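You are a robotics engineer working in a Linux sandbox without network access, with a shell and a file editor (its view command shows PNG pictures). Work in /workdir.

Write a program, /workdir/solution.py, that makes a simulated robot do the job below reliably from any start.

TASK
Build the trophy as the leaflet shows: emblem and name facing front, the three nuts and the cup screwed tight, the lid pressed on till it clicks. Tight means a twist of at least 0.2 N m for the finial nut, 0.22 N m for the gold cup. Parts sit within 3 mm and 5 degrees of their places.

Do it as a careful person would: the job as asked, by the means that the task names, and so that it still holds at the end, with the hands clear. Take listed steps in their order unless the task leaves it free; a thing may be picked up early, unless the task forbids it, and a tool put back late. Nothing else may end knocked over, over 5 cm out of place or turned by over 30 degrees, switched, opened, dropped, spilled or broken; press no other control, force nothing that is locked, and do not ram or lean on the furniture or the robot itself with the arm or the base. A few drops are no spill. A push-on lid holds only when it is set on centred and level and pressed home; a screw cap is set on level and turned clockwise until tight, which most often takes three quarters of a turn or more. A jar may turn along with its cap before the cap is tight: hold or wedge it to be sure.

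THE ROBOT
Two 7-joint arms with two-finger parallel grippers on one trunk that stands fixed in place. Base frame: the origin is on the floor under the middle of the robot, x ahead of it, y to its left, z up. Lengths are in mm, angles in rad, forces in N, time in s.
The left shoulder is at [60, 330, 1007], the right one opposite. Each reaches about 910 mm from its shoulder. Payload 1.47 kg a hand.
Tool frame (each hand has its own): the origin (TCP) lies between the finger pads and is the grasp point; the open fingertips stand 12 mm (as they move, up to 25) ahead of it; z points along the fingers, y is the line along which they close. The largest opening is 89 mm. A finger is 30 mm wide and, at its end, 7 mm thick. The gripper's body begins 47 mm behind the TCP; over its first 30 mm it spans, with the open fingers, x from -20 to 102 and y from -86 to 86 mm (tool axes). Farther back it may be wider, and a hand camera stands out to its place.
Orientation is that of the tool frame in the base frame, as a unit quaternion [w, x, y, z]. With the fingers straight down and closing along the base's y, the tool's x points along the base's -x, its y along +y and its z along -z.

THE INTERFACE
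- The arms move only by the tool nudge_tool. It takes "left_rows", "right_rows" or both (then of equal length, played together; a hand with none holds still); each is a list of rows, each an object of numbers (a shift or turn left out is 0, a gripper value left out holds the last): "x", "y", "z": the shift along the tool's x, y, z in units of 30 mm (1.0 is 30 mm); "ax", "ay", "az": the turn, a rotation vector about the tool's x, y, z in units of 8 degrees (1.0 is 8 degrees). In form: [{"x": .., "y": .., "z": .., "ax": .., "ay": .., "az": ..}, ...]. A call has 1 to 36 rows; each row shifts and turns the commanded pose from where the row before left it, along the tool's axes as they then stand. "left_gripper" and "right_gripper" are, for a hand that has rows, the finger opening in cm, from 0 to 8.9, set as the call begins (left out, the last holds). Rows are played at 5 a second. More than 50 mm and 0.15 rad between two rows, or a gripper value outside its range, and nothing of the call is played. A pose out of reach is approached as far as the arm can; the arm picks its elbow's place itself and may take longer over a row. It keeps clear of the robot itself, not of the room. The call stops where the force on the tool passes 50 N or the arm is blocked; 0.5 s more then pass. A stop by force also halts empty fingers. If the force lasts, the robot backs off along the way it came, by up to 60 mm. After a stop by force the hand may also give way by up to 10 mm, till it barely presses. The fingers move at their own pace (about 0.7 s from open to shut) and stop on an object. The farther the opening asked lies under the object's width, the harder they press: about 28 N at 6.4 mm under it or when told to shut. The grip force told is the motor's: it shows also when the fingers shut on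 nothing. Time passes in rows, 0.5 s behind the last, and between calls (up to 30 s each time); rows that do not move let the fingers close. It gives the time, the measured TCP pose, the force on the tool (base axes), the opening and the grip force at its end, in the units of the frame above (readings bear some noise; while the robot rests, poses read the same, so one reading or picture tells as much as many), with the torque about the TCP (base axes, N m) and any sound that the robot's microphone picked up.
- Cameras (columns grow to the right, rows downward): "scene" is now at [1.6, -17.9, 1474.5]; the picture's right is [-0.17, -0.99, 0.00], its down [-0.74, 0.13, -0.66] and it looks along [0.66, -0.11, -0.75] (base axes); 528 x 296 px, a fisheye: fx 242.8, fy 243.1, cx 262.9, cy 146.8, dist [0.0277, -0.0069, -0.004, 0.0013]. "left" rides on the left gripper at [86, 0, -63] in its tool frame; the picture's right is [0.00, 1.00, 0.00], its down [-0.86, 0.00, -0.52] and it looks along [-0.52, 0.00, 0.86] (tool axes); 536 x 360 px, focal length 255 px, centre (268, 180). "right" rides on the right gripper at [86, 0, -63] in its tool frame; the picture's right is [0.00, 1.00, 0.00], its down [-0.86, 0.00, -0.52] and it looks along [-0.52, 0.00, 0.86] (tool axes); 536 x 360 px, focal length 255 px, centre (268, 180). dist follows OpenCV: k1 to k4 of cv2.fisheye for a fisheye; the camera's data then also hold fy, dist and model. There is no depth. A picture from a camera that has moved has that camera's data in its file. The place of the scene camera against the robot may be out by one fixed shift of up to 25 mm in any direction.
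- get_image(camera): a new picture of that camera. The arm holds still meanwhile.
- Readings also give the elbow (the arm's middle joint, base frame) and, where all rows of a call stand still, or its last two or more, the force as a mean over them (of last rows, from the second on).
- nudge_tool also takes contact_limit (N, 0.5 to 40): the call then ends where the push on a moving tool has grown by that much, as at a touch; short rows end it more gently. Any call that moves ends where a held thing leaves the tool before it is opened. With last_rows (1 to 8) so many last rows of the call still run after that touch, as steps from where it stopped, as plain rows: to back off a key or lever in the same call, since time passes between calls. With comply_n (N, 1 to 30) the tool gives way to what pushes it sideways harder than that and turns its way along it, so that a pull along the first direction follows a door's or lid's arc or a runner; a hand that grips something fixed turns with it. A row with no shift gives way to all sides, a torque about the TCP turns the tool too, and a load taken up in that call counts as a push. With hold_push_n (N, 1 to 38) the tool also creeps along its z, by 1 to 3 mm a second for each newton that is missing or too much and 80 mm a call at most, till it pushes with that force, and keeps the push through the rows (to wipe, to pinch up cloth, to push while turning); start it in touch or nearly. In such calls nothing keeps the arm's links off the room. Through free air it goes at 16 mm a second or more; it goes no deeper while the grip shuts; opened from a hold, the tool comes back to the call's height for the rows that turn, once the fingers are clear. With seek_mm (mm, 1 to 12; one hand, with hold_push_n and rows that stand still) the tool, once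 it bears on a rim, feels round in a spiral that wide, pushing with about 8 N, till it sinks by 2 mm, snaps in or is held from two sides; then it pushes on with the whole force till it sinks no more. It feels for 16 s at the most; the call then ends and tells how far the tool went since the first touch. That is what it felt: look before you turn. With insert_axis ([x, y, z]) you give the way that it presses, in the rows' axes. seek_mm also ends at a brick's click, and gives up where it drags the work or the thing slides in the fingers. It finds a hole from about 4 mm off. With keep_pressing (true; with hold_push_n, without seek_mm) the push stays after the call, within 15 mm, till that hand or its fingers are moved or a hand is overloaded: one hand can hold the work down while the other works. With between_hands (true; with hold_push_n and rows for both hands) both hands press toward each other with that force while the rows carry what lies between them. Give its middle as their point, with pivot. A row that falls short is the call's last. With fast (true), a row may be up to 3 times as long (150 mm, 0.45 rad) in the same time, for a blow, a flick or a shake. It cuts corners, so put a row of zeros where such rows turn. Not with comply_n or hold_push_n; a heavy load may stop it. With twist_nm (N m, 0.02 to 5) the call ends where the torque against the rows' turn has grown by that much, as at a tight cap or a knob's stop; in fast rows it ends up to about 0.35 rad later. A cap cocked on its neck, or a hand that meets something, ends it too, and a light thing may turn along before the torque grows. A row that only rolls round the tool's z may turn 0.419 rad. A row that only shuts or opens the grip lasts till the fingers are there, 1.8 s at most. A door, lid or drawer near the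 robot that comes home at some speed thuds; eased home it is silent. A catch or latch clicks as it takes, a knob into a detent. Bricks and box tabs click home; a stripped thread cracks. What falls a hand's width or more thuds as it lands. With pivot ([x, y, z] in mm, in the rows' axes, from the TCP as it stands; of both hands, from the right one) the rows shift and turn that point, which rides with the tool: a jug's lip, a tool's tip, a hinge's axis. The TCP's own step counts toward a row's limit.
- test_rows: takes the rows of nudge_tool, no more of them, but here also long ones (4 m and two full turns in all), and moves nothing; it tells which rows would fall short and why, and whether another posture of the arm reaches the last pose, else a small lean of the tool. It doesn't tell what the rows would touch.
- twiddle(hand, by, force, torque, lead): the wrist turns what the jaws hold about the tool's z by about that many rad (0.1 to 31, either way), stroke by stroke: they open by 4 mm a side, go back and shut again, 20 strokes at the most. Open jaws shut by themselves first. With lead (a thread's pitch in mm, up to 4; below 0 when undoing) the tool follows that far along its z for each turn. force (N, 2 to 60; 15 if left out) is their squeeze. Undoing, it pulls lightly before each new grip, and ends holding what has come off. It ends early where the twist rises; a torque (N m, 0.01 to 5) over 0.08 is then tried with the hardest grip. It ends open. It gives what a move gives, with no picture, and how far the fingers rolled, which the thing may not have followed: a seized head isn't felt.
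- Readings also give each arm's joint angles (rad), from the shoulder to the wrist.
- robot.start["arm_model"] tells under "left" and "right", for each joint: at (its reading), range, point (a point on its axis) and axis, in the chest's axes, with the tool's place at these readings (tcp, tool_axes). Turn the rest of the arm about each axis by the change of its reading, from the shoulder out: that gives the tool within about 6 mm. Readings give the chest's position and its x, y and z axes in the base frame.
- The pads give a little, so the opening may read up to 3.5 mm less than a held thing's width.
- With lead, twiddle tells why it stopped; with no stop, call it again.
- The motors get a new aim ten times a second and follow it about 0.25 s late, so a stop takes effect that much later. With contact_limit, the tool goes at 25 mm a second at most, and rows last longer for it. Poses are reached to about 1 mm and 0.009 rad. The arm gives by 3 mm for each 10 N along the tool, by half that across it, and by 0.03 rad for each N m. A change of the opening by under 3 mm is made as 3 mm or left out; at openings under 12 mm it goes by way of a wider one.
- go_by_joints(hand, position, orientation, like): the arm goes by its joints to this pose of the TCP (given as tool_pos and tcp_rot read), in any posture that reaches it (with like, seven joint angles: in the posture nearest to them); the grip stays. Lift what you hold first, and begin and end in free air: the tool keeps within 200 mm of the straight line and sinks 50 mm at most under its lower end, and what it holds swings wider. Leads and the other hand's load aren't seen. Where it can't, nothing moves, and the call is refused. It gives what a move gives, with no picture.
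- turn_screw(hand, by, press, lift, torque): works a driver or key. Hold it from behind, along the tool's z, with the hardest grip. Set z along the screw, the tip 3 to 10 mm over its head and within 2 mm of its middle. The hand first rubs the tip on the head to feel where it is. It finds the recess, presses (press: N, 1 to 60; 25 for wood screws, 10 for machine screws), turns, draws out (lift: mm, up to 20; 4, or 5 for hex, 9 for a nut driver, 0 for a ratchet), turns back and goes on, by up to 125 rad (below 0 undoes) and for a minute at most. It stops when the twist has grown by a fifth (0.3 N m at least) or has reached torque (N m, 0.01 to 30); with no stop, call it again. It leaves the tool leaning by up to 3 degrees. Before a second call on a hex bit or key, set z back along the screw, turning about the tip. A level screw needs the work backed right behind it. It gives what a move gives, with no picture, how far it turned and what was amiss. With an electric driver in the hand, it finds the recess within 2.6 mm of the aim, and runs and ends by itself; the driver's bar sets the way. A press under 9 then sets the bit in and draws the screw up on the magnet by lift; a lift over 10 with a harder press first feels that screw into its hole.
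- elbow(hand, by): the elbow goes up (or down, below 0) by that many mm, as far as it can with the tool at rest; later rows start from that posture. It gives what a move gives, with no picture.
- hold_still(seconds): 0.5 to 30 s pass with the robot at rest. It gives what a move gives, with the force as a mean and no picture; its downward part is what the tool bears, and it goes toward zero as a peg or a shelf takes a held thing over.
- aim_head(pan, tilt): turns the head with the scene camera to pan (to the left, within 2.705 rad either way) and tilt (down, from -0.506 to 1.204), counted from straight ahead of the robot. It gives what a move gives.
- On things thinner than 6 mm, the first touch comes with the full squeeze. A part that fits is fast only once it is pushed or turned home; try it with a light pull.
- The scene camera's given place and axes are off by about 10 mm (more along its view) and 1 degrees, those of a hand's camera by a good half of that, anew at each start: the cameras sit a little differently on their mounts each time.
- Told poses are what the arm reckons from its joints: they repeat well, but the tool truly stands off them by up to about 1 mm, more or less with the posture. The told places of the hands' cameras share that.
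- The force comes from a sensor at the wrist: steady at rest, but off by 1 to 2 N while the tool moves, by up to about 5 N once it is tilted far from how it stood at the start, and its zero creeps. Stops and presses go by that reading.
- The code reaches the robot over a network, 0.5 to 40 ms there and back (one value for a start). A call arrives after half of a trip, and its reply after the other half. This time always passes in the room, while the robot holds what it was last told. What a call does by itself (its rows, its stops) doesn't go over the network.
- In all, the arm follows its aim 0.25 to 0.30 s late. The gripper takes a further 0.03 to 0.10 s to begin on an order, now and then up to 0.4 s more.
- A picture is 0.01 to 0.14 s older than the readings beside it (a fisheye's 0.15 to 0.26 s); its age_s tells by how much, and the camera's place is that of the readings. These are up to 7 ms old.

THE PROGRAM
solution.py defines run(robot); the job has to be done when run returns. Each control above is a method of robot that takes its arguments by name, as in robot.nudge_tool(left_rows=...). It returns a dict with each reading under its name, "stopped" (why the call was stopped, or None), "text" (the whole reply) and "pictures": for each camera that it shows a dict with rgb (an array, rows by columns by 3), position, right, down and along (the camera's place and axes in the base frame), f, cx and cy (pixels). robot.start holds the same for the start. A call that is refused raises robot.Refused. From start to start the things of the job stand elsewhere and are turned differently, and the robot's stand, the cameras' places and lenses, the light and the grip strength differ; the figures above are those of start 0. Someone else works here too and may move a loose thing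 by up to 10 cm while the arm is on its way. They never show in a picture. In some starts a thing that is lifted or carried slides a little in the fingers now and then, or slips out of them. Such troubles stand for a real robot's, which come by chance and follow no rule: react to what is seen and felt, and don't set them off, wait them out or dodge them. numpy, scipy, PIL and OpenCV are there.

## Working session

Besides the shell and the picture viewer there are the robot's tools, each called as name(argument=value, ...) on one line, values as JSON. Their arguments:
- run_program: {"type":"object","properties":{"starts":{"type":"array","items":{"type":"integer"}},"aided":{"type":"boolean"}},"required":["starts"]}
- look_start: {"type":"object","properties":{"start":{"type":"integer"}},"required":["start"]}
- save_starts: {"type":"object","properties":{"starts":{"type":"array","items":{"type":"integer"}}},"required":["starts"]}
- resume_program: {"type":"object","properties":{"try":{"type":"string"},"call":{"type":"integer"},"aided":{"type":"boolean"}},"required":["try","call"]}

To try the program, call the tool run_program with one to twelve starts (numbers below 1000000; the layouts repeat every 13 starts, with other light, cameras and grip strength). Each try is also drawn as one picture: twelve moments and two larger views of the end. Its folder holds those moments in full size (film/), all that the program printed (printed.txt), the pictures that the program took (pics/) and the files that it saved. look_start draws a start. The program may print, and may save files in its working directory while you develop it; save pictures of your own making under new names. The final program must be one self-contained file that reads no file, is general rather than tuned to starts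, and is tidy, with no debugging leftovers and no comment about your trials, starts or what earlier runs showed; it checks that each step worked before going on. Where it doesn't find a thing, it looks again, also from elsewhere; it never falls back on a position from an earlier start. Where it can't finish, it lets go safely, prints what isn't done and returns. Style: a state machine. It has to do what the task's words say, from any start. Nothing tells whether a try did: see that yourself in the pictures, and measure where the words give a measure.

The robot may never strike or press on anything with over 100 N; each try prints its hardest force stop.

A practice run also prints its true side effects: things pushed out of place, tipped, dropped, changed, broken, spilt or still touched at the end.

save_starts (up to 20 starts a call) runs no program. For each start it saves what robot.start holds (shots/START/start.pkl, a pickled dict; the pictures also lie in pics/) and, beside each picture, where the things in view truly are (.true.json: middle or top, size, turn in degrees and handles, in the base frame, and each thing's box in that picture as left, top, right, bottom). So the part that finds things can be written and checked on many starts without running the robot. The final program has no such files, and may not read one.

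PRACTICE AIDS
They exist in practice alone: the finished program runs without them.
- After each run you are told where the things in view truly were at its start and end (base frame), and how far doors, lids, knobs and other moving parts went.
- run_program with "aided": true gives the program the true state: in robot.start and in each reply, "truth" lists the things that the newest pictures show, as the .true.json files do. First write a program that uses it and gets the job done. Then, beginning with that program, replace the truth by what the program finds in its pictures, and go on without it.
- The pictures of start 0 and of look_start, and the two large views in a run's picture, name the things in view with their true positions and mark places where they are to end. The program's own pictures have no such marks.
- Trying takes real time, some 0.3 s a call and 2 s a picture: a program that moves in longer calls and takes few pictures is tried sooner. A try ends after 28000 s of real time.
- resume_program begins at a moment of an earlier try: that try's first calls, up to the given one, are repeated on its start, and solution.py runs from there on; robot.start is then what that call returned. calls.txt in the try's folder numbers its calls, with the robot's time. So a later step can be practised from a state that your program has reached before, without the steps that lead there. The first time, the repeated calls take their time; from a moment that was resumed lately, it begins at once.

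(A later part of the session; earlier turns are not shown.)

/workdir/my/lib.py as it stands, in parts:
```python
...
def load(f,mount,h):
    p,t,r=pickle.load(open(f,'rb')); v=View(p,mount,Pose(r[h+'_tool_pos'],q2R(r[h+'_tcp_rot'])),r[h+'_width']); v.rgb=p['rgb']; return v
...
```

run_program(starts=[104,105,106,107,108,109,110,111,112,113,114,116])

```text
start 104: the program ran to its end; ended at 1141 s after 530 calls; force stops 0; side effects: none; picture: runs/031_start104/film.png
truly, at the start (base frame, mm): gold ring middle [610.0, 43.0, 746.0], turned -80.0 degrees; gold ring middle [735.0, 105.0, 746.0], turned -94.0 degrees; blue column middle [805.0, 133.0, 775.0], turned -73.0 degrees; gold ring middle [643.0, 120.0, 746.0], turned -88.0 degrees; gold ring middle [604.0, 177.0, 746.0], turned -105.0 degrees; blue column middle [742.0, 160.0, 775.0], turned -92.0 degrees; gold ring middle [590.0, 259.0, 746.0], turned -96.0 degrees; gold ring middle [687.0, 255.0, 746.0], turned -69.0 degrees; green column middle [768.0, 261.0, 775.0], turned -88.0 degrees; emblem medallion middle [800.0, 346.0, 768.0], turned -120.0 degrees; name plate middle [665.0, 365.0, 763.0], turned -94.0 degrees; trophy deck middle [747.0, -228.0, 774.0], turned -83.0 degrees; cup stem middle [612.0, -295.0, 753.0], turned -101.0 degrees; green collar middle [675.0, -383.0, 745.0], turned -90.0 degrees; finial nut middle [596.0, -123.0, 753.0], turned -65.0 degrees; finial nut middle [594.0, -182.0, 753.0], turned -85.0 degrees
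truly, at the end (base frame, mm): gold ring middle [605.0, -2.0, 775.0], turned -77.0 degrees; gold ring middle [692.0, -53.0, 857.0], turned -107.0 degrees; blue column middle [605.0, -3.0, 816.0], turned -88.0 degrees; gold ring middle [691.0, -53.0, 775.0], turned -101.0 degrees; gold ring middle [605.0, -103.0, 775.0], turned -120.0 degrees; blue column middle [605.0, -103.0, 816.0], turned -121.0 degrees; gold ring middle [604.0, -3.0, 857.0], turned -111.0 degrees; gold ring middle [605.0, -103.0, 857.0], turned -115.0 degrees; green column middle [691.0, -53.0, 816.0], turned -119.0 degrees; emblem medallion middle [633.0, -53.0, 797.0], turned -90.0 degrees; name plate middle [561.0, -53.0, 786.0], turned -90.0 degrees; trophy deck middle [634.0, -53.0, 897.0], turned -90.0 degrees; cup stem middle [634.0, -53.0, 900.0], turned -71.0 degrees; finial nut middle [605.0, -103.0, 886.0], turned -95.0 degrees; finial nut middle [605.0, -3.0, 886.0], turned -90.0 degrees; finial nut middle [692.0, -53.0, 886.0], turned -100.0 degrees
Fitted: name plate
Fitted: medallion
Fitted: lower rear ring
Fitted: lower right ring
Fitted: lower left ring
Fitted: rear green column
Fitted: right blue column
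Fitted: left blue column
Fitted: upper rear ring
Fitted: upper right ring
Fitted: upper left ring
Fitted: deck
Fitted: rear nut
Fitted: right nut
Fitted: left nut
Fitted: stem
Fitted: collar
Fitted: cup
Fitted: lid
The trophy is built.

start 105: the program ran to its end; ended at 1414 s after 577 calls; force stops 0; side effects: none; picture: runs/031_start105/film.png
truly, at the start (base frame, mm): gold ring middle [595.0, 76.0, 746.0], turned -82.0 degrees; gold ring middle [696.0, 102.0, 746.0], turned -84.0 degrees; blue column middle [620.0, 10.0, 775.0], turned -75.0 degrees; gold ring middle [589.0, 183.0, 746.0], turned -119.0 degrees; gold ring middle [746.0, 229.0, 746.0], turned -105.0 degrees; blue column middle [754.0, 152.0, 775.0], turned -66.0 degrees; gold ring middle [659.0, 322.0, 746.0], turned -79.0 degrees; gold ring middle [686.0, 212.0, 746.0], turned -99.0 degrees; green column middle [773.0, 288.0, 775.0], turned -99.0 degrees; emblem medallion middle [746.0, 370.0, 768.0], turned -83.0 degrees; name plate middle [631.0, 416.0, 763.0], turned -71.0 degrees; trophy deck middle [743.0, -234.0, 774.0], turned -100.0 degrees; cup stem middle [607.0, -342.0, 753.0], turned -104.0 degrees; green collar middle [587.0, -443.0, 745.0], turned -92.0 degrees; finial nut middle [613.0, -156.0, 753.0], turned -103.0 degrees; finial nut middle [605.0, -222.0, 753.0], turned -85.0 degrees
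truly, at the end (base frame, mm): gold ring middle [691.0, -51.0, 857.0], turned -65.0 degrees; gold ring middle [691.0, -50.0, 775.0], turned -108.0 degrees; blue column middle [605.0, -103.0, 816.0], turned -93.0 degrees; gold ring middle [605.0, -103.0, 775.0], turned -158.0 degrees; gold ring middle [602.0, -2.0, 857.0], turned -119.0 degrees; blue column middle [603.0, -2.0, 816.0], turned -50.0 degrees; gold ring middle [605.0, -103.0, 857.0], turned -93.0 degrees; gold ring middle [603.0, -2.0, 775.0], turned -137.0 degrees; green column middle [691.0, -51.0, 816.0], turned -82.0 degrees; emblem medallion middle [633.0, -52.0, 797.0], turned -89.0 degrees; name plate middle [560.0, -54.0, 786.0], turned -89.0 degrees; trophy deck middle [633.0, -52.0, 897.0], turned -89.0 degrees; cup stem middle [633.0, -52.0, 900.0], turned -77.0 degrees; finial nut middle [603.0, -2.0, 886.0], turned -108.0 degrees; finial nut middle [691.0, -51.0, 886.0], turned -82.0 degrees; finial nut middle [605.0, -103.0, 886.0], turned -103.0 degrees
Fitted: name plate
Fitted: medallion
Fitted: lower rear ring
Fitted: lower right ring
Fitted: lower left ring
Fitted: rear green column
Fitted: right blue column
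Fitted: left blue column
Fitted: upper rear ring
Fitted: upper right ring
Fitted: upper left ring
Fitted: deck
Fitted: rear nut
Fitted: right nut
Fitted: left nut
Fitted: stem
Fitted: collar
Fitted: cup
Fitted: lid
The trophy is built.

start 106: the program ran to its end; ended at 1035 s after 514 calls; force stops 0; side effects: none; picture: runs/031_start106/film.png
truly, at the start (base frame, mm): gold ring middle [607.0, 58.0, 746.0], turned -99.0 degrees; gold ring middle [632.0, 125.0, 746.0], turned -81.0 degrees; blue column middle [750.0, 144.0, 775.0], turned -92.0 degrees; gold ring middle [695.0, 102.0, 746.0], turned -113.0 degrees; gold ring middle [638.0, 198.0, 746.0], turned -92.0 degrees; blue column middle [756.0, 192.0, 775.0], turned -90.0 degrees; gold ring middle [582.0, 211.0, 746.0], turned -93.0 degrees; gold ring middle [617.0, 285.0, 746.0], turned -78.0 degrees; green column middle [758.0, 262.0, 775.0], turned -78.0 degrees; emblem medallion middle [721.0, 357.0, 768.0], turned -88.0 degrees; name plate middle [655.0, 387.0, 763.0], turned -99.0 degrees; trophy deck middle [763.0, -230.0, 774.0], turned -101.0 degrees; cup stem middle [624.0, -361.0, 753.0], turned -79.0 degrees; green collar middle [648.0, -439.0, 745.0], turned -123.0 degrees; finial nut middle [627.0, -166.0, 753.0], turned -117.0 degrees; finial nut middle [592.0, -228.0, 753.0], turned -124.0 degrees
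truly, at the end (base frame, mm): gold ring middle [605.0, -106.0, 857.0], turned -144.0 degrees; gold ring middle [605.0, -106.0, 775.0], turned -121.0 degrees; blue column middle [605.0, -6.0, 816.0], turned -63.0 degrees; gold ring middle [692.0, -55.0, 775.0], turned -133.0 degrees; gold ring middle [692.0, -56.0, 857.0], turned -105.0 degrees; blue column middle [605.0, -106.0, 816.0], turned 166.0 degrees; gold ring middle [605.0, -6.0, 775.0], turned -102.0 degrees; gold ring middle [605.0, -5.0, 857.0], turned -108.0 degrees; green column middle [692.0, -56.0, 816.0], turned -64.0 degrees; emblem medallion middle [634.0, -56.0, 797.0], turned -91.0 degrees; name plate middle [561.0, -56.0, 786.0], turned -90.0 degrees; trophy deck middle [634.0, -55.0, 897.0], turned -90.0 degrees; cup stem middle [635.0, -55.0, 900.0], turned -48.0 degrees; finial nut middle [605.0, -6.0, 886.0], turned -105.0 degrees; finial nut middle [692.0, -56.0, 886.0], turned -93.0 degrees; finial nut middle [605.0, -106.0, 886.0], turned -63.0 degrees
Fitted: name plate
Fitted: medallion
Fitted: lower rear ring
Fitted: lower right ring
Fitted: lower left ring
Fitted: rear green column
Fitted: right blue column
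Fitted: left blue column
Fitted: upper rear ring
Fitted: upper right ring
Fitted: upper left ring
Fitted: deck
Fitted: rear nut
Fitted: right nut
Fitted: left nut
Fitted: stem
Fitted: collar
Fitted: cup
Fitted: lid
The trophy is built.

start 107: the program ran to its end; ended at 1578 s after 725 calls; force stops 0; side effects: none; picture: runs/031_start107/film.png
truly, at the start (base frame, mm): gold ring middle [607.0, 40.0, 746.0], turned -103.0 degrees; gold ring middle [659.0, 108.0, 746.0], turned -112.0 degrees; blue column middle [743.0, 123.0, 775.0], turned -110.0 degrees; gold ring middle [599.0, 121.0, 746.0], turned -98.0 degrees; gold ring middle [608.0, 197.0, 746.0], turned -74.0 degrees; blue column middle [805.0, 119.0, 775.0], turned -118.0 degrees; gold ring middle [614.0, 253.0, 746.0], turned -86.0 degrees; gold ring middle [669.0, 307.0, 746.0], turned -92.0 degrees; green column middle [765.0, 215.0, 775.0], turned -56.0 degrees; emblem medallion middle [782.0, 301.0, 768.0], turned -111.0 degrees; name plate middle [631.0, 409.0, 763.0], turned -68.0 degrees; trophy deck middle [746.0, -222.0, 774.0], turned -88.0 degrees; cup stem middle [624.0, -313.0, 753.0], turned -99.0 degrees; green collar middle [743.0, -349.0, 745.0], turned -113.0 degrees; finial nut middle [603.0, -39.0, 753.0], turned -120.0 degrees; finial nut middle [597.0, -145.0, 753.0], turned -74.0 degrees
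truly, at the end (base frame, mm): gold ring middle [693.0, -53.0, 857.0], turned 178.0 degrees; gold ring middle [693.0, -53.0, 775.0], turned -142.0 degrees; blue column middle [605.0, -102.0, 816.0], turned -142.0 degrees; gold ring middle [605.0, -102.0, 775.0], turned -110.0 degrees; gold ring middle [607.0, -2.0, 775.0], turned 88.0 degrees; blue column middle [608.0, -2.0, 816.0], turned -137.0 degrees; gold ring middle [605.0, -101.0, 857.0], turned 64.0 degrees; gold ring middle [607.0, -2.0, 857.0], turned -124.0 degrees; green column middle [693.0, -54.0, 816.0], turned -60.0 degrees; emblem medallion middle [635.0, -53.0, 797.0], turned -91.0 degrees; name plate middle [562.0, -51.0, 786.0], turned -91.0 degrees; trophy deck middle [635.0, -52.0, 897.0], turned -91.0 degrees; cup stem middle [635.0, -52.0, 900.0], turned -71.0 degrees; finial nut middle [607.0, -2.0, 886.0], turned -132.0 degrees; finial nut middle [605.0, -102.0, 886.0], turned -77.0 degrees; finial nut middle [693.0, -53.0, 886.0], turned -144.0 degrees
Fitted: name plate
Fitted: medallion
Fitted: lower rear ring
Fitted: lower right ring
Setback: the ring left the fingers
Fitted: lower left ring
Fitted: rear green column
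Fitted: right blue column
Fitted: left blue column
Fitted: upper rear ring
Setback: the ring left the fingers
Fitted: upper right ring
Fitted: upper left ring
Fitted: deck
Fitted: rear nut
Fitted: right nut
Fitted: left nut
Fitted: stem
Fitted: collar
Fitted: cup
Fitted: lid
The trophy is built.

start 108: the program ran to its end; ended at 1450 s after 684 calls; force stops 1, the hardest at 50 N; side effects: none; picture: runs/031_start108/film.png
truly, at the start (base frame, mm): gold ring middle [629.0, 107.0, 746.0], turned -119.0 degrees; gold ring middle [686.0, 92.0, 746.0], turned -92.0 degrees; blue column middle [622.0, 36.0, 775.0], turned -80.0 degrees; gold ring middle [588.0, 180.0, 746.0], turned -81.0 degrees; gold ring middle [710.0, 180.0, 746.0], turned -83.0 degrees; blue column middle [742.0, 107.0, 775.0], turned -104.0 degrees; gold ring middle [582.0, 265.0, 746.0], turned -91.0 degrees; gold ring middle [744.0, 294.0, 746.0], turned -121.0 degrees; green column middle [761.0, 201.0, 775.0], turned -77.0 degrees; name plate middle [652.0, 353.0, 763.0], turned -89.0 degrees; trophy deck middle [741.0, -231.0, 774.0], turned -98.0 degrees; cup stem middle [610.0, -336.0, 753.0], turned -75.0 degrees; green collar middle [630.0, -454.0, 745.0], turned -88.0 degrees; finial nut middle [589.0, -143.0, 753.0], turned -79.0 degrees; finial nut middle [608.0, -204.0, 753.0], turned -107.0 degrees; finial nut middle [609.0, -286.0, 753.0], turned -109.0 degrees
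truly, at the end (base frame, mm): gold ring middle [689.0, -50.0, 775.0], turned -141.0 degrees; gold ring middle [602.0, -1.0, 775.0], turned -9.0 degrees; blue column middle [602.0, -1.0, 816.0], turned 70.0 degrees; gold ring middle [603.0, -101.0, 775.0], turned -120.0 degrees; gold ring middle [690.0, -50.0, 857.0], turned -99.0 degrees; blue column middle [603.0, -102.0, 816.0], turned -135.0 degrees; gold ring middle [603.0, -101.0, 857.0], turned -135.0 degrees; gold ring middle [602.0, -1.0, 857.0], turned -150.0 degrees; green column middle [689.0, -50.0, 816.0], turned -74.0 degrees; emblem medallion middle [631.0, -51.0, 797.0], turned -88.0 degrees; name plate middle [561.0, -51.0, 786.0], turned -89.0 degrees; trophy deck middle [632.0, -51.0, 897.0], turned -90.0 degrees; cup stem middle [632.0, -51.0, 900.0], turned -44.0 degrees; finial nut middle [603.0, -101.0, 886.0], turned -91.0 degrees; finial nut middle [602.0, -1.0, 886.0], turned 116.0 degrees; finial nut middle [689.0, -50.0, 886.0], turned -137.0 degrees
Setback: the fingers missed the nut
Fitted: name plate
Fitted: medallion
Fitted: lower rear ring
Fitted: lower right ring
Setback: the ring left the fingers
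Fitted: lower left ring
Fitted: rear green column
Fitted: right blue column
Setback: the blue column left the fingers
Fitted: left blue column
Fitted: upper rear ring
Fitted: upper right ring
Fitted: upper left ring
Fitted: deck
Fitted: rear nut
Fitted: right nut
Fitted: left nut
Fitted: stem
Fitted: collar
Fitted: cup
Fitted: lid
The trophy is built.

start 109: the program ran to its end; ended at 1062 s after 524 calls; force stops 0; side effects: none; picture: runs/031_start109/film.png
truly, at the start (base frame, mm): gold ring middle [603.0, 39.0, 746.0], turned -82.0 degrees; gold ring middle [629.0, 107.0, 746.0], turned -109.0 degrees; blue column middle [734.0, 136.0, 775.0], turned -103.0 degrees; gold ring middle [604.0, 183.0, 746.0], turned -89.0 degrees; gold ring middle [672.0, 173.0, 746.0], turned -83.0 degrees; blue column middle [745.0, 195.0, 775.0], turned -102.0 degrees; gold ring middle [616.0, 294.0, 746.0], turned -82.0 degrees; gold ring middle [614.0, 239.0, 746.0], turned -91.0 degrees; green column middle [739.0, 284.0, 775.0], turned -100.0 degrees; emblem medallion middle [698.0, 376.0, 768.0], turned -84.0 degrees; name plate middle [609.0, 385.0, 763.0], turned -110.0 degrees; trophy deck middle [782.0, -225.0, 774.0], turned -83.0 degrees; cup stem middle [628.0, -327.0, 753.0], turned -106.0 degrees; green collar middle [607.0, -445.0, 745.0], turned -96.0 degrees; finial nut middle [598.0, -131.0, 753.0], turned -113.0 degrees; finial nut middle [652.0, -179.0, 753.0], turned -93.0 degrees
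truly, at the end (base frame, mm): gold ring middle [604.0, -7.0, 857.0], turned -87.0 degrees; gold ring middle [691.0, -56.0, 775.0], turned -126.0 degrees; blue column middle [605.0, -107.0, 816.0], turned -86.0 degrees; gold ring middle [605.0, -7.0, 775.0], turned -42.0 degrees; gold ring middle [605.0, -107.0, 775.0], turned -119.0 degrees; blue column middle [604.0, -8.0, 816.0], turned -87.0 degrees; gold ring middle [605.0, -107.0, 857.0], turned -81.0 degrees; gold ring middle [691.0, -57.0, 857.0], turned -66.0 degrees; green column middle [692.0, -57.0, 816.0], turned -129.0 degrees; emblem medallion middle [633.0, -57.0, 797.0], turned -90.0 degrees; name plate middle [561.0, -57.0, 786.0], turned -90.0 degrees; trophy deck middle [634.0, -57.0, 897.0], turned -90.0 degrees; cup stem middle [634.0, -57.0, 900.0], turned -76.0 degrees; finial nut middle [604.0, -7.0, 886.0], turned -109.0 degrees; finial nut middle [691.0, -57.0, 886.0], turned -94.0 degrees; finial nut middle [605.0, -108.0, 886.0], turned -18.0 degrees
Fitted: name plate
Fitted: medallion
Fitted: lower rear ring
Fitted: lower right ring
Fitted: lower left ring
Fitted: rear green column
Fitted: right blue column
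Fitted: left blue column
Fitted: upper rear ring
Fitted: upper right ring
Fitted: upper left ring
Fitted: deck
Fitted: rear nut
Fitted: right nut
Fitted: left nut
Fitted: stem
Fitted: collar
Fitted: cup
Fitted: lid
The trophy is built.

start 110: the program ran to its end; ended at 539 s after 300 calls; force stops 0; side effects: none; picture: runs/031_start110/film.png
truly, at the start (base frame, mm): gold ring middle [603.0, 119.0, 746.0], turned -94.0 degrees; gold ring middle [581.0, 41.0, 746.0], turned -86.0 degrees; blue column middle [752.0, 128.0, 775.0], turned -76.0 degrees; gold ring middle [618.0, 195.0, 746.0], turned -92.0 degrees; gold ring middle [682.0, 200.0, 746.0], turned -111.0 degrees; blue column middle [742.0, 202.0, 775.0], turned -79.0 degrees; gold ring middle [594.0, 271.0, 746.0], turned -87.0 degrees; gold ring middle [725.0, 310.0, 746.0], turned -69.0 degrees; green column middle [753.0, 251.0, 775.0], turned -87.0 degrees; emblem medallion middle [736.0, 372.0, 768.0], turned -99.0 degrees; name plate middle [650.0, 392.0, 763.0], turned -70.0 degrees; trophy deck middle [871.0, -214.0, 774.0], turned -87.0 degrees; cup stem middle [728.0, -258.0, 753.0], turned -85.0 degrees; green collar middle [605.0, -339.0, 745.0], turned -85.0 degrees; finial nut middle [719.0, -174.0, 753.0], turned -55.0 degrees; finial nut middle [588.0, -155.0, 753.0], turned -65.0 degrees
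truly, at the end (base frame, mm): gold ring middle [603.0, 119.0, 746.0], turned -94.0 degrees; gold ring middle [682.0, 120.0, 746.0], turned -96.0 degrees; blue column middle [752.0, 128.0, 775.0], turned -76.0 degrees; gold ring middle [618.0, 195.0, 746.0], turned -92.0 degrees; gold ring middle [682.0, 200.0, 746.0], turned -111.0 degrees; blue column middle [742.0, 202.0, 775.0], turned -79.0 degrees; gold ring middle [594.0, 271.0, 746.0], turned -87.0 degrees; gold ring middle [725.0, 310.0, 746.0], turned -69.0 degrees; green column middle [753.0, 251.0, 775.0], turned -87.0 degrees; emblem medallion middle [638.0, -44.0, 804.0], turned -90.0 degrees; name plate middle [561.0, -53.0, 786.0], turned -90.0 degrees; trophy deck middle [871.0, -214.0, 774.0], turned -87.0 degrees; cup stem middle [728.0, -258.0, 753.0], turned -85.0 degrees; green collar middle [605.0, -339.0, 745.0], turned -85.0 degrees; finial nut middle [606.0, -240.0, 753.0], turned -66.0 degrees; finial nut middle [669.0, -197.0, 753.0], turned -86.0 degrees
Setback: the fingers missed the nut
Fitted: name plate
Setback: the medallion left the fingers
The medallion is not to be found, or cannot be taken where it lies.
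Not done: medallion, lower rear ring, lower right ring, lower left ring, rear green column, right blue column, left blue column, upper rear ring, upper right ring, upper left ring, deck, rear nut, right nut, left nut, stem, collar, cup, lid

start 111: the program ran to its end; ended at 1509 s after 730 calls; force stops 0; side effects: none; picture: runs/031_start111/film.png
truly, at the start (base frame, mm): gold ring middle [616.0, 108.0, 746.0], turned -76.0 degrees; gold ring middle [729.0, 113.0, 746.0], turned -81.0 degrees; blue column middle [781.0, 101.0, 775.0], turned -107.0 degrees; gold ring middle [615.0, 192.0, 746.0], turned -88.0 degrees; gold ring middle [684.0, 172.0, 746.0], turned -100.0 degrees; blue column middle [756.0, 182.0, 775.0], turned -78.0 degrees; gold ring middle [669.0, 325.0, 746.0], turned -91.0 degrees; gold ring middle [589.0, 262.0, 746.0], turned -100.0 degrees; green column middle [750.0, 249.0, 775.0], turned -122.0 degrees; emblem medallion middle [694.0, 384.0, 768.0], turned -72.0 degrees; name plate middle [603.0, 384.0, 763.0], turned -90.0 degrees; trophy deck middle [747.0, -217.0, 774.0], turned -83.0 degrees; cup stem middle [618.0, -358.0, 753.0], turned -65.0 degrees; green collar middle [688.0, -347.0, 745.0], turned -105.0 degrees; finial nut middle [615.0, -74.0, 753.0], turned -100.0 degrees; finial nut middle [591.0, -186.0, 753.0], turned -96.0 degrees
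truly, at the end (base frame, mm): blue column middle [607.0, 0.0, 816.0], turned -94.0 degrees; gold ring middle [607.0, -1.0, 775.0], turned -98.0 degrees; blue column middle [607.0, -101.0, 816.0], turned -95.0 degrees; name plate middle [563.0, -50.0, 786.0], turned -91.0 degrees; trophy deck middle [635.0, -50.0, 897.0], turned -90.0 degrees; cup stem middle [635.0, -50.0, 900.0], turned -36.0 degrees; finial nut middle [607.0, -1.0, 886.0], turned 80.0 degrees; finial nut middle [606.0, -101.0, 886.0], turned -74.0 degrees; gold cup middle [635.0, -50.0, 956.0], turned 170.0 degrees; cup lid middle [635.0, -50.0, 1001.0], turned -30.0 degrees; plate holder middle [603.0, 384.0, 747.0], turned -90.0 degrees
Fitted: name plate
Fitted: medallion
Fitted: lower rear ring
Fitted: lower right ring
Fitted: lower left ring
Setback: the green column left the fingers
Setback: the green column left the fingers
Fitted: rear green column
Fitted: right blue column
Fitted: left blue column
Fitted: upper rear ring
Fitted: upper right ring
Fitted: upper left ring
Fitted: deck
Fitted: rear nut
Fitted: right nut
Setback: the nut left the fingers
Fitted: left nut
Fitted: stem
Fitted: collar
Setback: the cup left the fingers
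Fitted: cup
Fitted: lid
The trophy is built.

start 112: the program ran to its end; ended at 1158 s after 588 calls; force stops 0; side effects: none; picture: runs/031_start112/film.png
truly, at the start (base frame, mm): gold ring middle [601.0, 46.0, 746.0], turned -122.0 degrees; gold ring middle [634.0, 126.0, 746.0], turned -115.0 degrees; blue column middle [735.0, 102.0, 775.0], turned -57.0 degrees; gold ring middle [606.0, 191.0, 746.0], turned -97.0 degrees; gold ring middle [702.0, 193.0, 746.0], turned -101.0 degrees; blue column middle [751.0, 204.0, 775.0], turned -90.0 degrees; gold ring middle [609.0, 273.0, 746.0], turned -78.0 degrees; gold ring middle [692.0, 254.0, 746.0], turned -61.0 degrees; green column middle [745.0, 269.0, 775.0], turned -96.0 degrees; emblem medallion middle [690.0, 351.0, 768.0], turned -94.0 degrees; name plate middle [631.0, 372.0, 763.0], turned -94.0 degrees; trophy deck middle [754.0, -236.0, 774.0], turned -90.0 degrees; cup stem middle [589.0, -347.0, 753.0], turned -90.0 degrees; green collar middle [661.0, -461.0, 745.0], turned -82.0 degrees; finial nut middle [597.0, -34.0, 753.0], turned -94.0 degrees; finial nut middle [600.0, -203.0, 753.0], turned -75.0 degrees
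truly, at the end (base frame, mm): gold ring middle [608.0, -7.0, 857.0], turned -118.0 degrees; gold ring middle [606.0, -107.0, 775.0], turned -175.0 degrees; blue column middle [607.0, -107.0, 816.0], turned -59.0 degrees; gold ring middle [694.0, -58.0, 775.0], turned -107.0 degrees; gold ring middle [693.0, -59.0, 857.0], turned -86.0 degrees; blue column middle [608.0, -6.0, 816.0], turned -73.0 degrees; gold ring middle [608.0, -7.0, 775.0], turned -96.0 degrees; gold ring middle [607.0, -107.0, 857.0], turned -100.0 degrees; green column middle [693.0, -58.0, 816.0], turned -140.0 degrees; emblem medallion middle [636.0, -57.0, 797.0], turned -91.0 degrees; name plate middle [563.0, -56.0, 786.0], turned -91.0 degrees; trophy deck middle [636.0, -57.0, 897.0], turned -91.0 degrees; cup stem middle [637.0, -58.0, 900.0], turned -60.0 degrees; finial nut middle [606.0, -107.0, 886.0], turned -106.0 degrees; finial nut middle [608.0, -7.0, 886.0], turned 153.0 degrees; finial nut middle [694.0, -58.0, 886.0], turned -55.0 degrees
Fitted: name plate
Fitted: medallion
Setback: the ring is not where it was
Fitted: lower rear ring
Fitted: lower right ring
Fitted: lower left ring
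Fitted: rear green column
Fitted: right blue column
Fitted: left blue column
Fitted: upper rear ring
Fitted: upper right ring
Fitted: upper left ring
Fitted: deck
Fitted: rear nut
Fitted: right nut
Fitted: left nut
Fitted: stem
Fitted: collar
Fitted: cup
Fitted: lid
The trophy is built.

start 113: the program ran to its end; ended at 1230 s after 601 calls; force stops 0; side effects: none; picture: runs/031_start113/film.png
truly, at the start (base frame, mm): gold ring middle [596.0, 19.0, 746.0], turned -80.0 degrees; gold ring middle [605.0, 101.0, 746.0], turned -59.0 degrees; blue column middle [746.0, 110.0, 775.0], turned -111.0 degrees; gold ring middle [601.0, 164.0, 746.0], turned -108.0 degrees; gold ring middle [703.0, 171.0, 746.0], turned -93.0 degrees; blue column middle [758.0, 174.0, 775.0], turned -113.0 degrees; gold ring middle [606.0, 300.0, 746.0], turned -95.0 degrees; gold ring middle [658.0, 235.0, 746.0], turned -66.0 degrees; green column middle [762.0, 300.0, 775.0], turned -83.0 degrees; emblem medallion middle [678.0, 323.0, 768.0], turned -93.0 degrees; name plate middle [607.0, 396.0, 763.0], turned -104.0 degrees; trophy deck middle [787.0, -233.0, 774.0], turned -99.0 degrees; cup stem middle [579.0, -224.0, 753.0], turned -84.0 degrees; green collar middle [652.0, -276.0, 745.0], turned -99.0 degrees; finial nut middle [609.0, -42.0, 753.0], turned -117.0 degrees; finial nut middle [645.0, -163.0, 753.0], turned -75.0 degrees
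truly, at the end (base frame, mm): gold ring middle [604.0, -5.0, 857.0], turned -84.0 degrees; gold ring middle [691.0, -55.0, 775.0], turned -85.0 degrees; blue column middle [605.0, -106.0, 816.0], turned -96.0 degrees; gold ring middle [604.0, -105.0, 775.0], turned -114.0 degrees; gold ring middle [691.0, -55.0, 857.0], turned -103.0 degrees; blue column middle [605.0, -6.0, 816.0], turned -99.0 degrees; gold ring middle [605.0, -105.0, 857.0], turned -80.0 degrees; gold ring middle [604.0, -5.0, 775.0], turned -105.0 degrees; green column middle [691.0, -55.0, 816.0], turned -72.0 degrees; emblem medallion middle [633.0, -55.0, 797.0], turned -90.0 degrees; name plate middle [561.0, -55.0, 786.0], turned -90.0 degrees; trophy deck middle [634.0, -55.0, 897.0], turned -90.0 degrees; cup stem middle [634.0, -55.0, 900.0], turned -70.0 degrees; green collar middle [634.0, -55.0, 918.0], turned -69.0 degrees; finial nut middle [604.0, -106.0, 886.0], turned -132.0 degrees; finial nut middle [604.0, -5.0, 886.0], turned -80.0 degrees
Fitted: name plate
Fitted: medallion
Fitted: lower rear ring
Setback: the ring is not where it was
Fitted: lower right ring
Fitted: lower left ring
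Fitted: rear green column
Fitted: right blue column
Fitted: left blue column
Fitted: upper rear ring
Fitted: upper right ring
Fitted: upper left ring
Fitted: deck
Fitted: rear nut
Fitted: right nut
Fitted: left nut
Fitted: stem
Fitted: collar
Fitted: cup
Fitted: lid
The trophy is built.

start 114: the program ran to its end; ended at 1301 s after 641 calls; force stops 0; side effects: none; picture: runs/031_start114/film.png
truly, at the start (base frame, mm): gold ring middle [598.0, 15.0, 746.0], turned -85.0 degrees; gold ring middle [596.0, 84.0, 746.0], turned -112.0 degrees; blue column middle [735.0, 125.0, 775.0], turned -120.0 degrees; gold ring middle [660.0, 117.0, 746.0], turned -106.0 degrees; gold ring middle [612.0, 185.0, 746.0], turned -70.0 degrees; blue column middle [796.0, 161.0, 775.0], turned -78.0 degrees; gold ring middle [586.0, 243.0, 746.0], turned -90.0 degrees; gold ring middle [689.0, 285.0, 746.0], turned -126.0 degrees; green column middle [770.0, 281.0, 775.0], turned -66.0 degrees; emblem medallion middle [778.0, 350.0, 768.0], turned -84.0 degrees; name plate middle [608.0, 392.0, 763.0], turned -72.0 degrees; trophy deck middle [755.0, -236.0, 774.0], turned -91.0 degrees; cup stem middle [583.0, -330.0, 753.0], turned -101.0 degrees; green collar middle [642.0, -292.0, 745.0], turned -99.0 degrees; finial nut middle [585.0, -165.0, 753.0], turned -114.0 degrees; finial nut middle [579.0, -219.0, 753.0], turned -100.0 degrees
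truly, at the end (base frame, mm): gold ring middle [694.0, -59.0, 857.0], turned -156.0 degrees; gold ring middle [694.0, -59.0, 775.0], turned -125.0 degrees; blue column middle [606.0, -107.0, 816.0], turned -152.0 degrees; gold ring middle [606.0, -108.0, 775.0], turned -122.0 degrees; gold ring middle [608.0, -8.0, 775.0], turned -63.0 degrees; blue column middle [608.0, -7.0, 816.0], turned -64.0 degrees; gold ring middle [606.0, -109.0, 857.0], turned -119.0 degrees; gold ring middle [607.0, -8.0, 857.0], turned -115.0 degrees; green column middle [694.0, -59.0, 816.0], turned -53.0 degrees; emblem medallion middle [636.0, -58.0, 797.0], turned -91.0 degrees; name plate middle [563.0, -57.0, 786.0], turned -91.0 degrees; trophy deck middle [636.0, -58.0, 897.0], turned -90.0 degrees; cup stem middle [636.0, -58.0, 900.0], turned -72.0 degrees; green collar middle [636.0, -58.0, 918.0], turned -70.0 degrees; finial nut middle [606.0, -108.0, 886.0], turned 7.0 degrees; finial nut middle [694.0, -59.0, 886.0], turned -96.0 degrees
Fitted: name plate
Fitted: medallion
Fitted: lower rear ring
Fitted: lower right ring
Fitted: lower left ring
Fitted: rear green column
Fitted: right blue column
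Fitted: left blue column
Fitted: upper rear ring
Fitted: upper right ring
Setback: the ring left the fingers
Fitted: upper left ring
Fitted: deck
Fitted: rear nut
Fitted: right nut
Fitted: left nut
Fitted: stem
Fitted: collar
Fitted: cup
Fitted: lid
The trophy is built.

start 116: the program ran to its end; ended at 1107 s after 555 calls; force stops 0; side effects: none; picture: runs/031_start116/film.png
truly, at the start (base frame, mm): gold ring middle [627.0, 113.0, 746.0], turned -122.0 degrees; gold ring middle [690.0, 105.0, 746.0], turned -75.0 degrees; blue column middle [757.0, 116.0, 775.0], turned -81.0 degrees; gold ring middle [629.0, 175.0, 746.0], turned -85.0 degrees; gold ring middle [691.0, 191.0, 746.0], turned -91.0 degrees; blue column middle [742.0, 194.0, 775.0], turned -79.0 degrees; gold ring middle [621.0, 281.0, 746.0], turned -90.0 degrees; gold ring middle [688.0, 250.0, 746.0], turned -96.0 degrees; green column middle [759.0, 286.0, 775.0], turned -91.0 degrees; emblem medallion middle [754.0, 369.0, 768.0], turned -79.0 degrees; name plate middle [616.0, 377.0, 763.0], turned -69.0 degrees; trophy deck middle [789.0, -233.0, 774.0], turned -86.0 degrees; cup stem middle [614.0, -360.0, 753.0], turned -87.0 degrees; green collar middle [619.0, -445.0, 745.0], turned -101.0 degrees; finial nut middle [642.0, -158.0, 753.0], turned -88.0 degrees; finial nut middle [639.0, -230.0, 753.0], turned -61.0 degrees
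truly, at the end (base frame, mm): gold ring middle [606.0, -104.0, 775.0], turned -113.0 degrees; gold ring middle [694.0, -55.0, 775.0], turned -107.0 degrees; blue column middle [607.0, -3.0, 816.0], turned -67.0 degrees; gold ring middle [607.0, -3.0, 775.0], turned -108.0 degrees; gold ring middle [693.0, -55.0, 857.0], turned -67.0 degrees; blue column middle [606.0, -103.0, 816.0], turned -80.0 degrees; gold ring middle [607.0, -2.0, 857.0], turned -66.0 degrees; gold ring middle [606.0, -103.0, 857.0], turned -142.0 degrees; emblem medallion middle [635.0, -54.0, 797.0], turned -91.0 degrees; name plate middle [563.0, -52.0, 786.0], turned -91.0 degrees; trophy deck middle [635.0, -53.0, 897.0], turned -91.0 degrees; cup stem middle [636.0, -54.0, 900.0], turned -58.0 degrees; finial nut middle [607.0, -3.0, 886.0], turned -100.0 degrees; finial nut middle [605.0, -103.0, 886.0], turned -61.0 degrees; finial nut middle [693.0, -54.0, 886.0], turned -63.0 degrees; gold cup middle [635.0, -53.0, 956.0], turned -174.0 degrees
Setback: the nut is not where it was
Fitted: name plate
Fitted: medallion
Fitted: lower rear ring
Fitted: lower right ring
Fitted: lower left ring
Fitted: rear green column
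Fitted: right blue column
Fitted: left blue column
Fitted: upper rear ring
Fitted: upper right ring
Fitted: upper left ring
Fitted: deck
Fitted: rear nut
Fitted: right nut
Fitted: left nut
Fitted: stem
Fitted: collar
Fitted: cup
Fitted: lid
The trophy is built.
```

View /workdir/runs/031_start108/film.png

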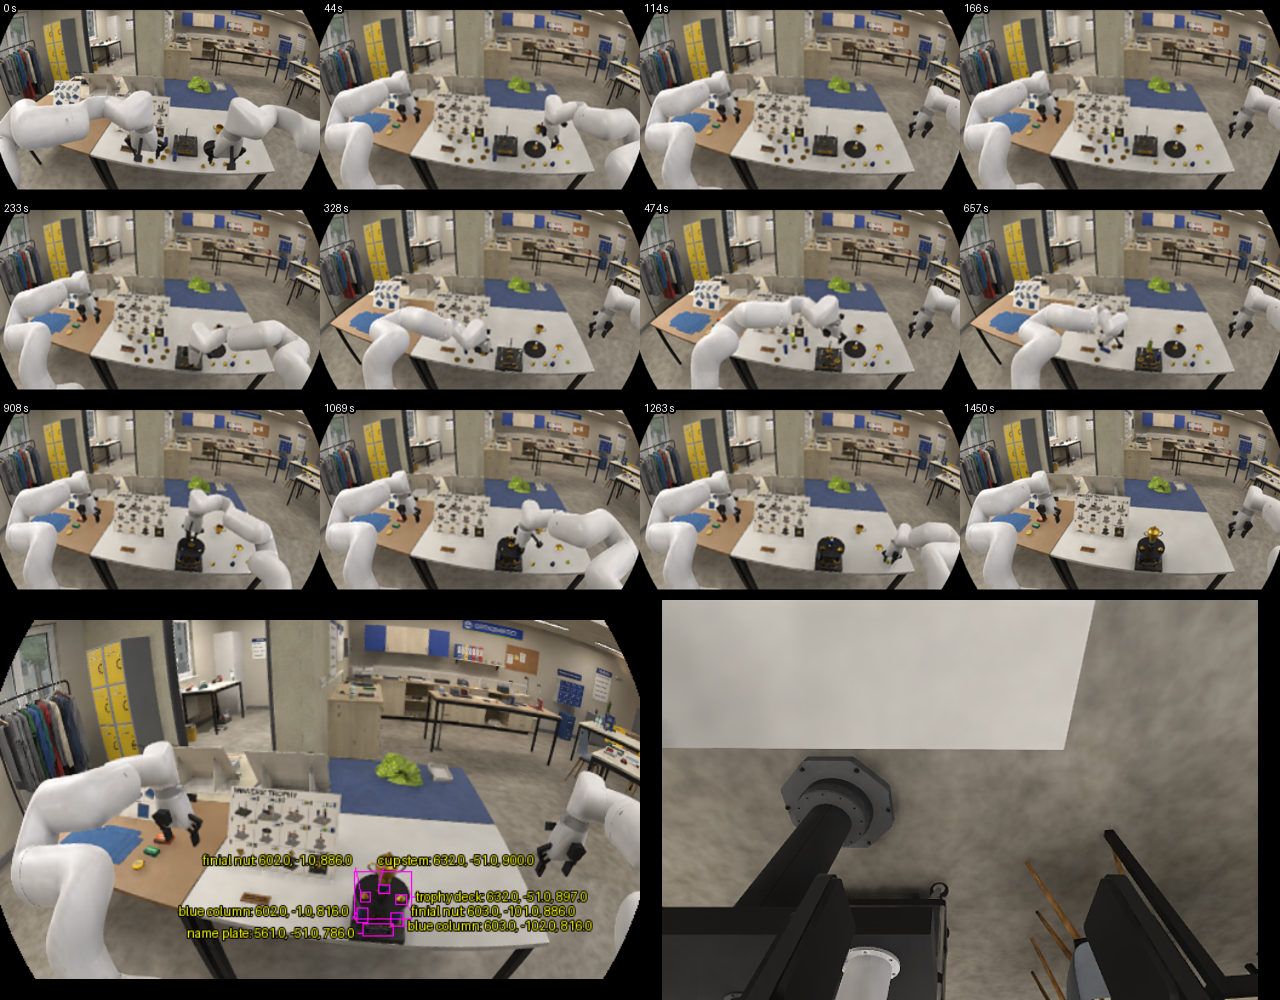

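```bash
cd /workdir && python3 - <<'EOF'
import pickle,glob,os,numpy as np
for d in sorted(glob.glob('runs/030_*')+glob.glob('runs/029_*')):
    seq=[]; 
    for f in sorted(glob.glob(d+'/p0*.pkl')):
        try: p,t,r=pickle.load(open(f,'rb'))
        except Exception: continue
        o={x['name']:x for x in t or []}
        if 'name plate' in o and 'emblem medallion' in o and o['name plate']['centre'][1]<0 and o['emblem medallion']['centre'][1]<0:
            a,b=o['name plate'],o['emblem medallion']; s=(int(a['centre'][0]-b['centre'][0]),int(a['tilt']),int(b['tilt']))
            if not seq or seq[-1]!=s: seq.append(s)
    print(d[5:].replace('_start',' '),set(s[0] for s in seq),set(s[1] for s in seq),set(s[2] for s in seq),end=' | ')
EOF
echo; ls runs/031_start108/pics | wc -l; ls runs/031_start108/pics | tail -4; grep -n -i "force" runs/031_start108/calls.txt | head -5; tail -3 runs/031_start108/calls.txt | cut -c1-200
```

```text
029 14 {-73} {0} {0, 1} | 029 17 {-72, -73} {0} {0} | 029 18 {-57, -60, -58, -73} {0, 11, 20} {0, 1, 11} | 029 20 {-74, -73} {0} {0, 1} | 029 23 {-76, -73} {0} {0} | 029 25 {-64, -392, -74, -73} {0, 90, 180} {0, 73} | 029 28 {-74, -73} {0} {0, 1} | 029 29 {-75, -74} {0} {0, 1} | 029 32 {-62, -75, -74, -73} {0, 25, 4} {0, 1, 14} | 029 34 {-72, -73} {0} {0} | 029 35 {-73} {0} {0, 1} | 029 37 {-75, -74, -73} {0} {0} | 030 39 {-74, -73} {0} {0, 1} | 030 40 set() set() set() | 030 41 {-75, -73} {0} {0, 1} | 030 42 {-75, -74, -73} {0} {0} | 030 43 {-75, -74} {0} {0} | 030 44 {-72, -73} {0} {0, 2} | 030 45 {-74, -73} {0} {0, 1} | 030 46 {-75, -74, -73} {0} {0, 1} | 030 47 {-73} {0} {0, 1} | 030 48 {-73} {0} {0, 1} | 030 49 {-75, -73} {0} {0, 1} | 030 51 {-75, -74, -73} {0} {0} | 
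266
723_right.json
723_right.png
739_right.json
739_right.png
682 1446.3 s nudge_tool
683 1446.3 s get_image
684 1450.3 s nudge_tool
```

```bash
cd /workdir; ls; ls runs | tail -5; wc -l src/*.py; cat my/build.sh; ls runs/031_start108 | head; ls runs/031_start108/pics | wc -l
```

```text
my
pics
runs
shots
solution.py
src
start0
031_start111
031_start112
031_start113
031_start114
031_start116
   98 src/a_geom.py
  107 src/b_parts.py
  509 src/c_vision.py
  225 src/d_arm.py
  475 src/e_plan.py
  522 src/f_job.py
 1936 total
#!/bin/sh
cd /workdir; cat src/a_geom.py src/b_parts.py src/c_vision.py src/d_arm.py src/e_plan.py src/f_job.py "$@" > solution.py; python3 -c "import ast;ast.parse(open('/workdir/solution.py').read())"
calls.txt
film
film.png
pics
printed.txt
solution.py
266
```

```bash
cd /workdir; cat src/a_geom.py src/b_parts.py
```

```text
"""Builds the trophy of the leaflet.

The hands' cameras find the parts by fitting their outlines to the pictures. The base is drawn to where both arms
reach it, and the parts go on in the leaflet's order; each step is checked by touch and by sight. What slips or is
moved is looked for again and, if it has fallen over, stood up. `Builder`, at the end, is the state machine.
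"""
import functools
import itertools
import math

import cv2
import numpy as np
from scipy import ndimage
from scipy.optimize import least_squares
from scipy.spatial import ConvexHull, cKDTree
from scipy.spatial.transform import Rotation

X, Y, Z = np.eye(3)


# ---------------------------------------------------------------- geometry

def turn(axis, degrees):
    return Rotation.from_rotvec(np.radians(degrees) * np.asarray(axis, float)).as_matrix()


def rotvec(R):
    return Rotation.from_matrix(R).as_rotvec()


def wrap(degrees, period=360):
    return (degrees + period / 2) % period - period / 2


def bearing(v):
    return math.degrees(math.atan2(v[1], v[0]))


def flat(v):
    return math.hypot(v[0], v[1])


class Pose:
    """A rigid frame: origin p (mm) and axes R. Calling it maps local points outward."""

    def __init__(self, p=(0, 0, 0), R=np.eye(3)):
        self.p, self.R = np.array(p, float), np.array(R, float)

    def __call__(self, points):
        return np.asarray(points, float) @ self.R.T + self.p

    def __matmul__(self, other):
        return Pose(self(other.p), self.R @ other.R)

    @property
    def inverse(self):
        return Pose(-self.p @ self.R, self.R.T)

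    @property
    def yaw(self):
        return bearing(self.R[:, 0])

    @property
    def lean(self):
        return math.degrees(math.acos(np.clip(self.R[2, 2], -1, 1)))

    def shifted(self, by):
        return Pose(self.p + by, self.R)

    def twisted(self, shift, spin, about):
        """Moved by a shift and a rotation vector about a point."""
        Q = Rotation.from_rotvec(spin).as_matrix()
        return Pose(about + Q @ (self.p - about) + shift, Q @ self.R)


def upright(p, yaw=0):
    return Pose(p, turn(Z, yaw))


def lathe(*profile, at=(0, 0, 0), sides=40):
    """Points of a solid of revolution, from (radius, height) pairs."""
    a = np.linspace(0, 2 * np.pi, sides, endpoint=False)
    return np.vstack([np.c_[r * np.cos(a), r * np.sin(a), np.full(sides, float(z))] for r, z in profile]) + at


def box(xs, ys, zs):
    return np.array(list(itertools.product(xs, ys, zs)), float)


def skin(points, spacing=4):
    """Points spread over the surface of the points' convex hull."""
    spread = [points]
    for corners in points[ConvexHull(points).simplices]:
        n = math.ceil(np.linalg.norm(corners - np.roll(corners, 1, 0), axis=1).max() / spacing)
        i, j = np.triu_indices(n + 1)
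        spread.append(np.c_[i, j - i, n - j] @ corners / n)
    spread = np.vstack(spread)
    return spread[np.unique(np.round(spread / spacing), axis=0, return_index=True)[1]]


# ---------------------------------------------------------------- the parts

class Shape:
    """A kind of thing: convex solids and flat holes, each with its tint.

    Its origin is the middle of its underside; x points to the rear of the trophy.
    The first `marks` solids make the blob of colour by which it is found.
    `period` is the turn (degrees) after which it looks the same, 0 if it is round.
    `face` is the blue print on its front, if it has one; `reversible` tells that it looks the same upside down.
    """

    def __init__(self, name, solids, holes=(), period=0, marks=None, face=None, reversible=False):
        self.name, self.solids, self.holes, self.period = name, list(solids), list(holes), period
        self.face, self.reversible = face, reversible
        self.marks = [points for _, points in self.solids[:marks]]
        self.tint = self.solids[0][0]
        self.tints = {tint for tint, _ in self.solids if tint} | ({'blue'} if face is not None else set())
        self.points = np.vstack([points for _, points in self.solids])
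        self.height = self.points[:, 2].max()
        self.radius = np.hypot(*self.points[:, :2].T).max()

    def skin(self):
        return np.vstack([skin(points) for _, points in self.solids])


class Thing:
    """A shape at a place."""

    def __init__(self, shape, pose):
        self.shape, self.pose = shape, pose

    @property
    def middle(self):
        return self.pose(Z * self.shape.height / 2)

    @property
    def skin(self):
        return self.pose(self.shape.skin)

    @property
    def solids(self):
        return [self.pose(points) for _, points in self.shape.solids]

    @property
    def bottom(self):
        return self.pose(self.shape.points)[:, 2].min()

    def flipped(self, axis):
        """The thing after half a turn about one of its own axes."""
        return Thing(self.shape, self.pose.twisted(0, np.pi * self.pose.R @ axis, self.middle))


def laid(shape, spot, R):
    """The pose in which a shape with these axes touches the table at a spot."""
    return Pose(spot - R @ (Z * shape.height / 2) * (1, 1, 0) - (shape.points @ R[2]).min() * Z, R)


def all_ways_round(thing, step):
    """A standing thing in all the turns that can be told apart, so many degrees from one to the next."""
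    period = thing.shape.period
    return [Thing(thing.shape, upright(thing.pose.p, yaw - period / 2)) for yaw in range(0, period, step)]


def tube(name, tint, *profile):
    height = profile[-1][1]
    return Shape(name, [(tint, lathe(*profile))], [('dark', lathe((4.7, height))), ('dark', lathe((4.7, 0)))],
                 reversible=len(profile) == 2)


SLAB_TOP, ROD_TOP, SLOT_X = 29, 141, -74.3
RODS = [turn(Z, a) @ (58 * X) for a in (0, -120, 120)]  # rear, right, left

BASE = Shape('base', [('gold', box((-16.5, 16.5), (-16.5, 16.5), (SLAB_TOP, 36.5))),
                      ('gold', box((SLOT_X - 7.8, SLOT_X + 7.8), (-45.7, 45.7), (SLAB_TOP, 36.5))),
                      ('dark', box((-88, 82), (-80.6, 80.6), (3, SLAB_TOP)))]
             + [(None, lathe((4, SLAB_TOP), (4, ROD_TOP), at=rod, sides=12)) for rod in RODS], period=360, marks=1)
DECK = Shape('deck', [('gold', lathe((17.4, 9.5), (17.4, 24.5))), ('dark', lathe((79.6, 0), (79.6, 9.5), sides=72)),
                      (None, lathe((4, 24.5), (4, 68), sides=12))],
             [('dark', lathe((5.3, 9.5), at=rod)) for rod in RODS], period=120, marks=1)
RING = tube('ring', 'gold', (17.9, 0), (17.9, 11.7))
BLUE_COLUMN = tube('blue column', 'blue', (13.5, 0), (13.5, 69.8))
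GREEN_COLUMN = tube('green column', 'green', (13.5, 0), (13.5, 69.8))
STEM = tube('stem', 'blue', (15.4, 0), (15.4, 5), (11.6, 25.8))
COLLAR = tube('collar', 'green', (15.2, 0), (15.2, 9.7))
NUT = Shape('nut', [('gold', lathe((13.1, 0), (13.1, 12.2), (2, 26)))])
LID = Shape('lid', [('gold', lathe((30.2, 4.8), (30.2, 8), (10, 18))), ('gold', lathe((7.3, 18), (7.3, 32), (4, 37))),
                    ('gold', lathe((26, 0), (26, 4.8)))])
HANDLE = (25, 25), (40, 31), (52, 47), (52, 54), (47, 62.5), (30, 60)
CUP = Shape('cup', [('gold', lathe((14, 15), (26, 32), (29, 44), (30.5, 66))), ('gold', lathe((16, 0), (11, 15)))]
            + [('gold', np.array([(x, s * r, z) for x in (-2.5, 2.5) for r, z in HANDLE])) for s in (1, -1)],
            period=180)
MEDALLION = Shape('medallion', [('gold', lathe((21, -4.5), (21, 4.5))[:, [2, 0, 1]] + 35.7 * Z),
                                ('gold', box((-11, 11), (-11, 11), (0, 15)))],
                  period=180, face=lathe((16, -4.5))[:, [2, 0, 1]] + 35.7 * Z)
PLATE = Shape('name plate', [('inked', box((-2, 2), (-40, 40), (0, 34)))], period=180,
              face=box([-2], (-35, 35), (10, 29)), reversible=True)
HOLDER = Shape('plate holder', [('gold', box((-19, 19), (-51, 51), (0, 6))),
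                                ('gold', box((-7, 7), (-45, 45), (6, 15)))], period=180)
FULL_HOLDER = Shape('name plate in its holder', HOLDER.solids + [('gold', PLATE.points + 6 * Z)], period=180)

KIT = {BASE: 1, HOLDER: 1, PLATE: 1, MEDALLION: 1, RING: 6, GREEN_COLUMN: 1, BLUE_COLUMN: 2, DECK: 1, NUT: 3,
       STEM: 1, COLLAR: 1, CUP: 1, LID: 1}
LANDMARKS = RING, GREEN_COLUMN, BLUE_COLUMN, NUT, STEM, COLLAR, LID
LAID_OUT = BASE, FULL_HOLDER, MEDALLION, DECK, CUP, *LANDMARKS  # as the things stand at first
```

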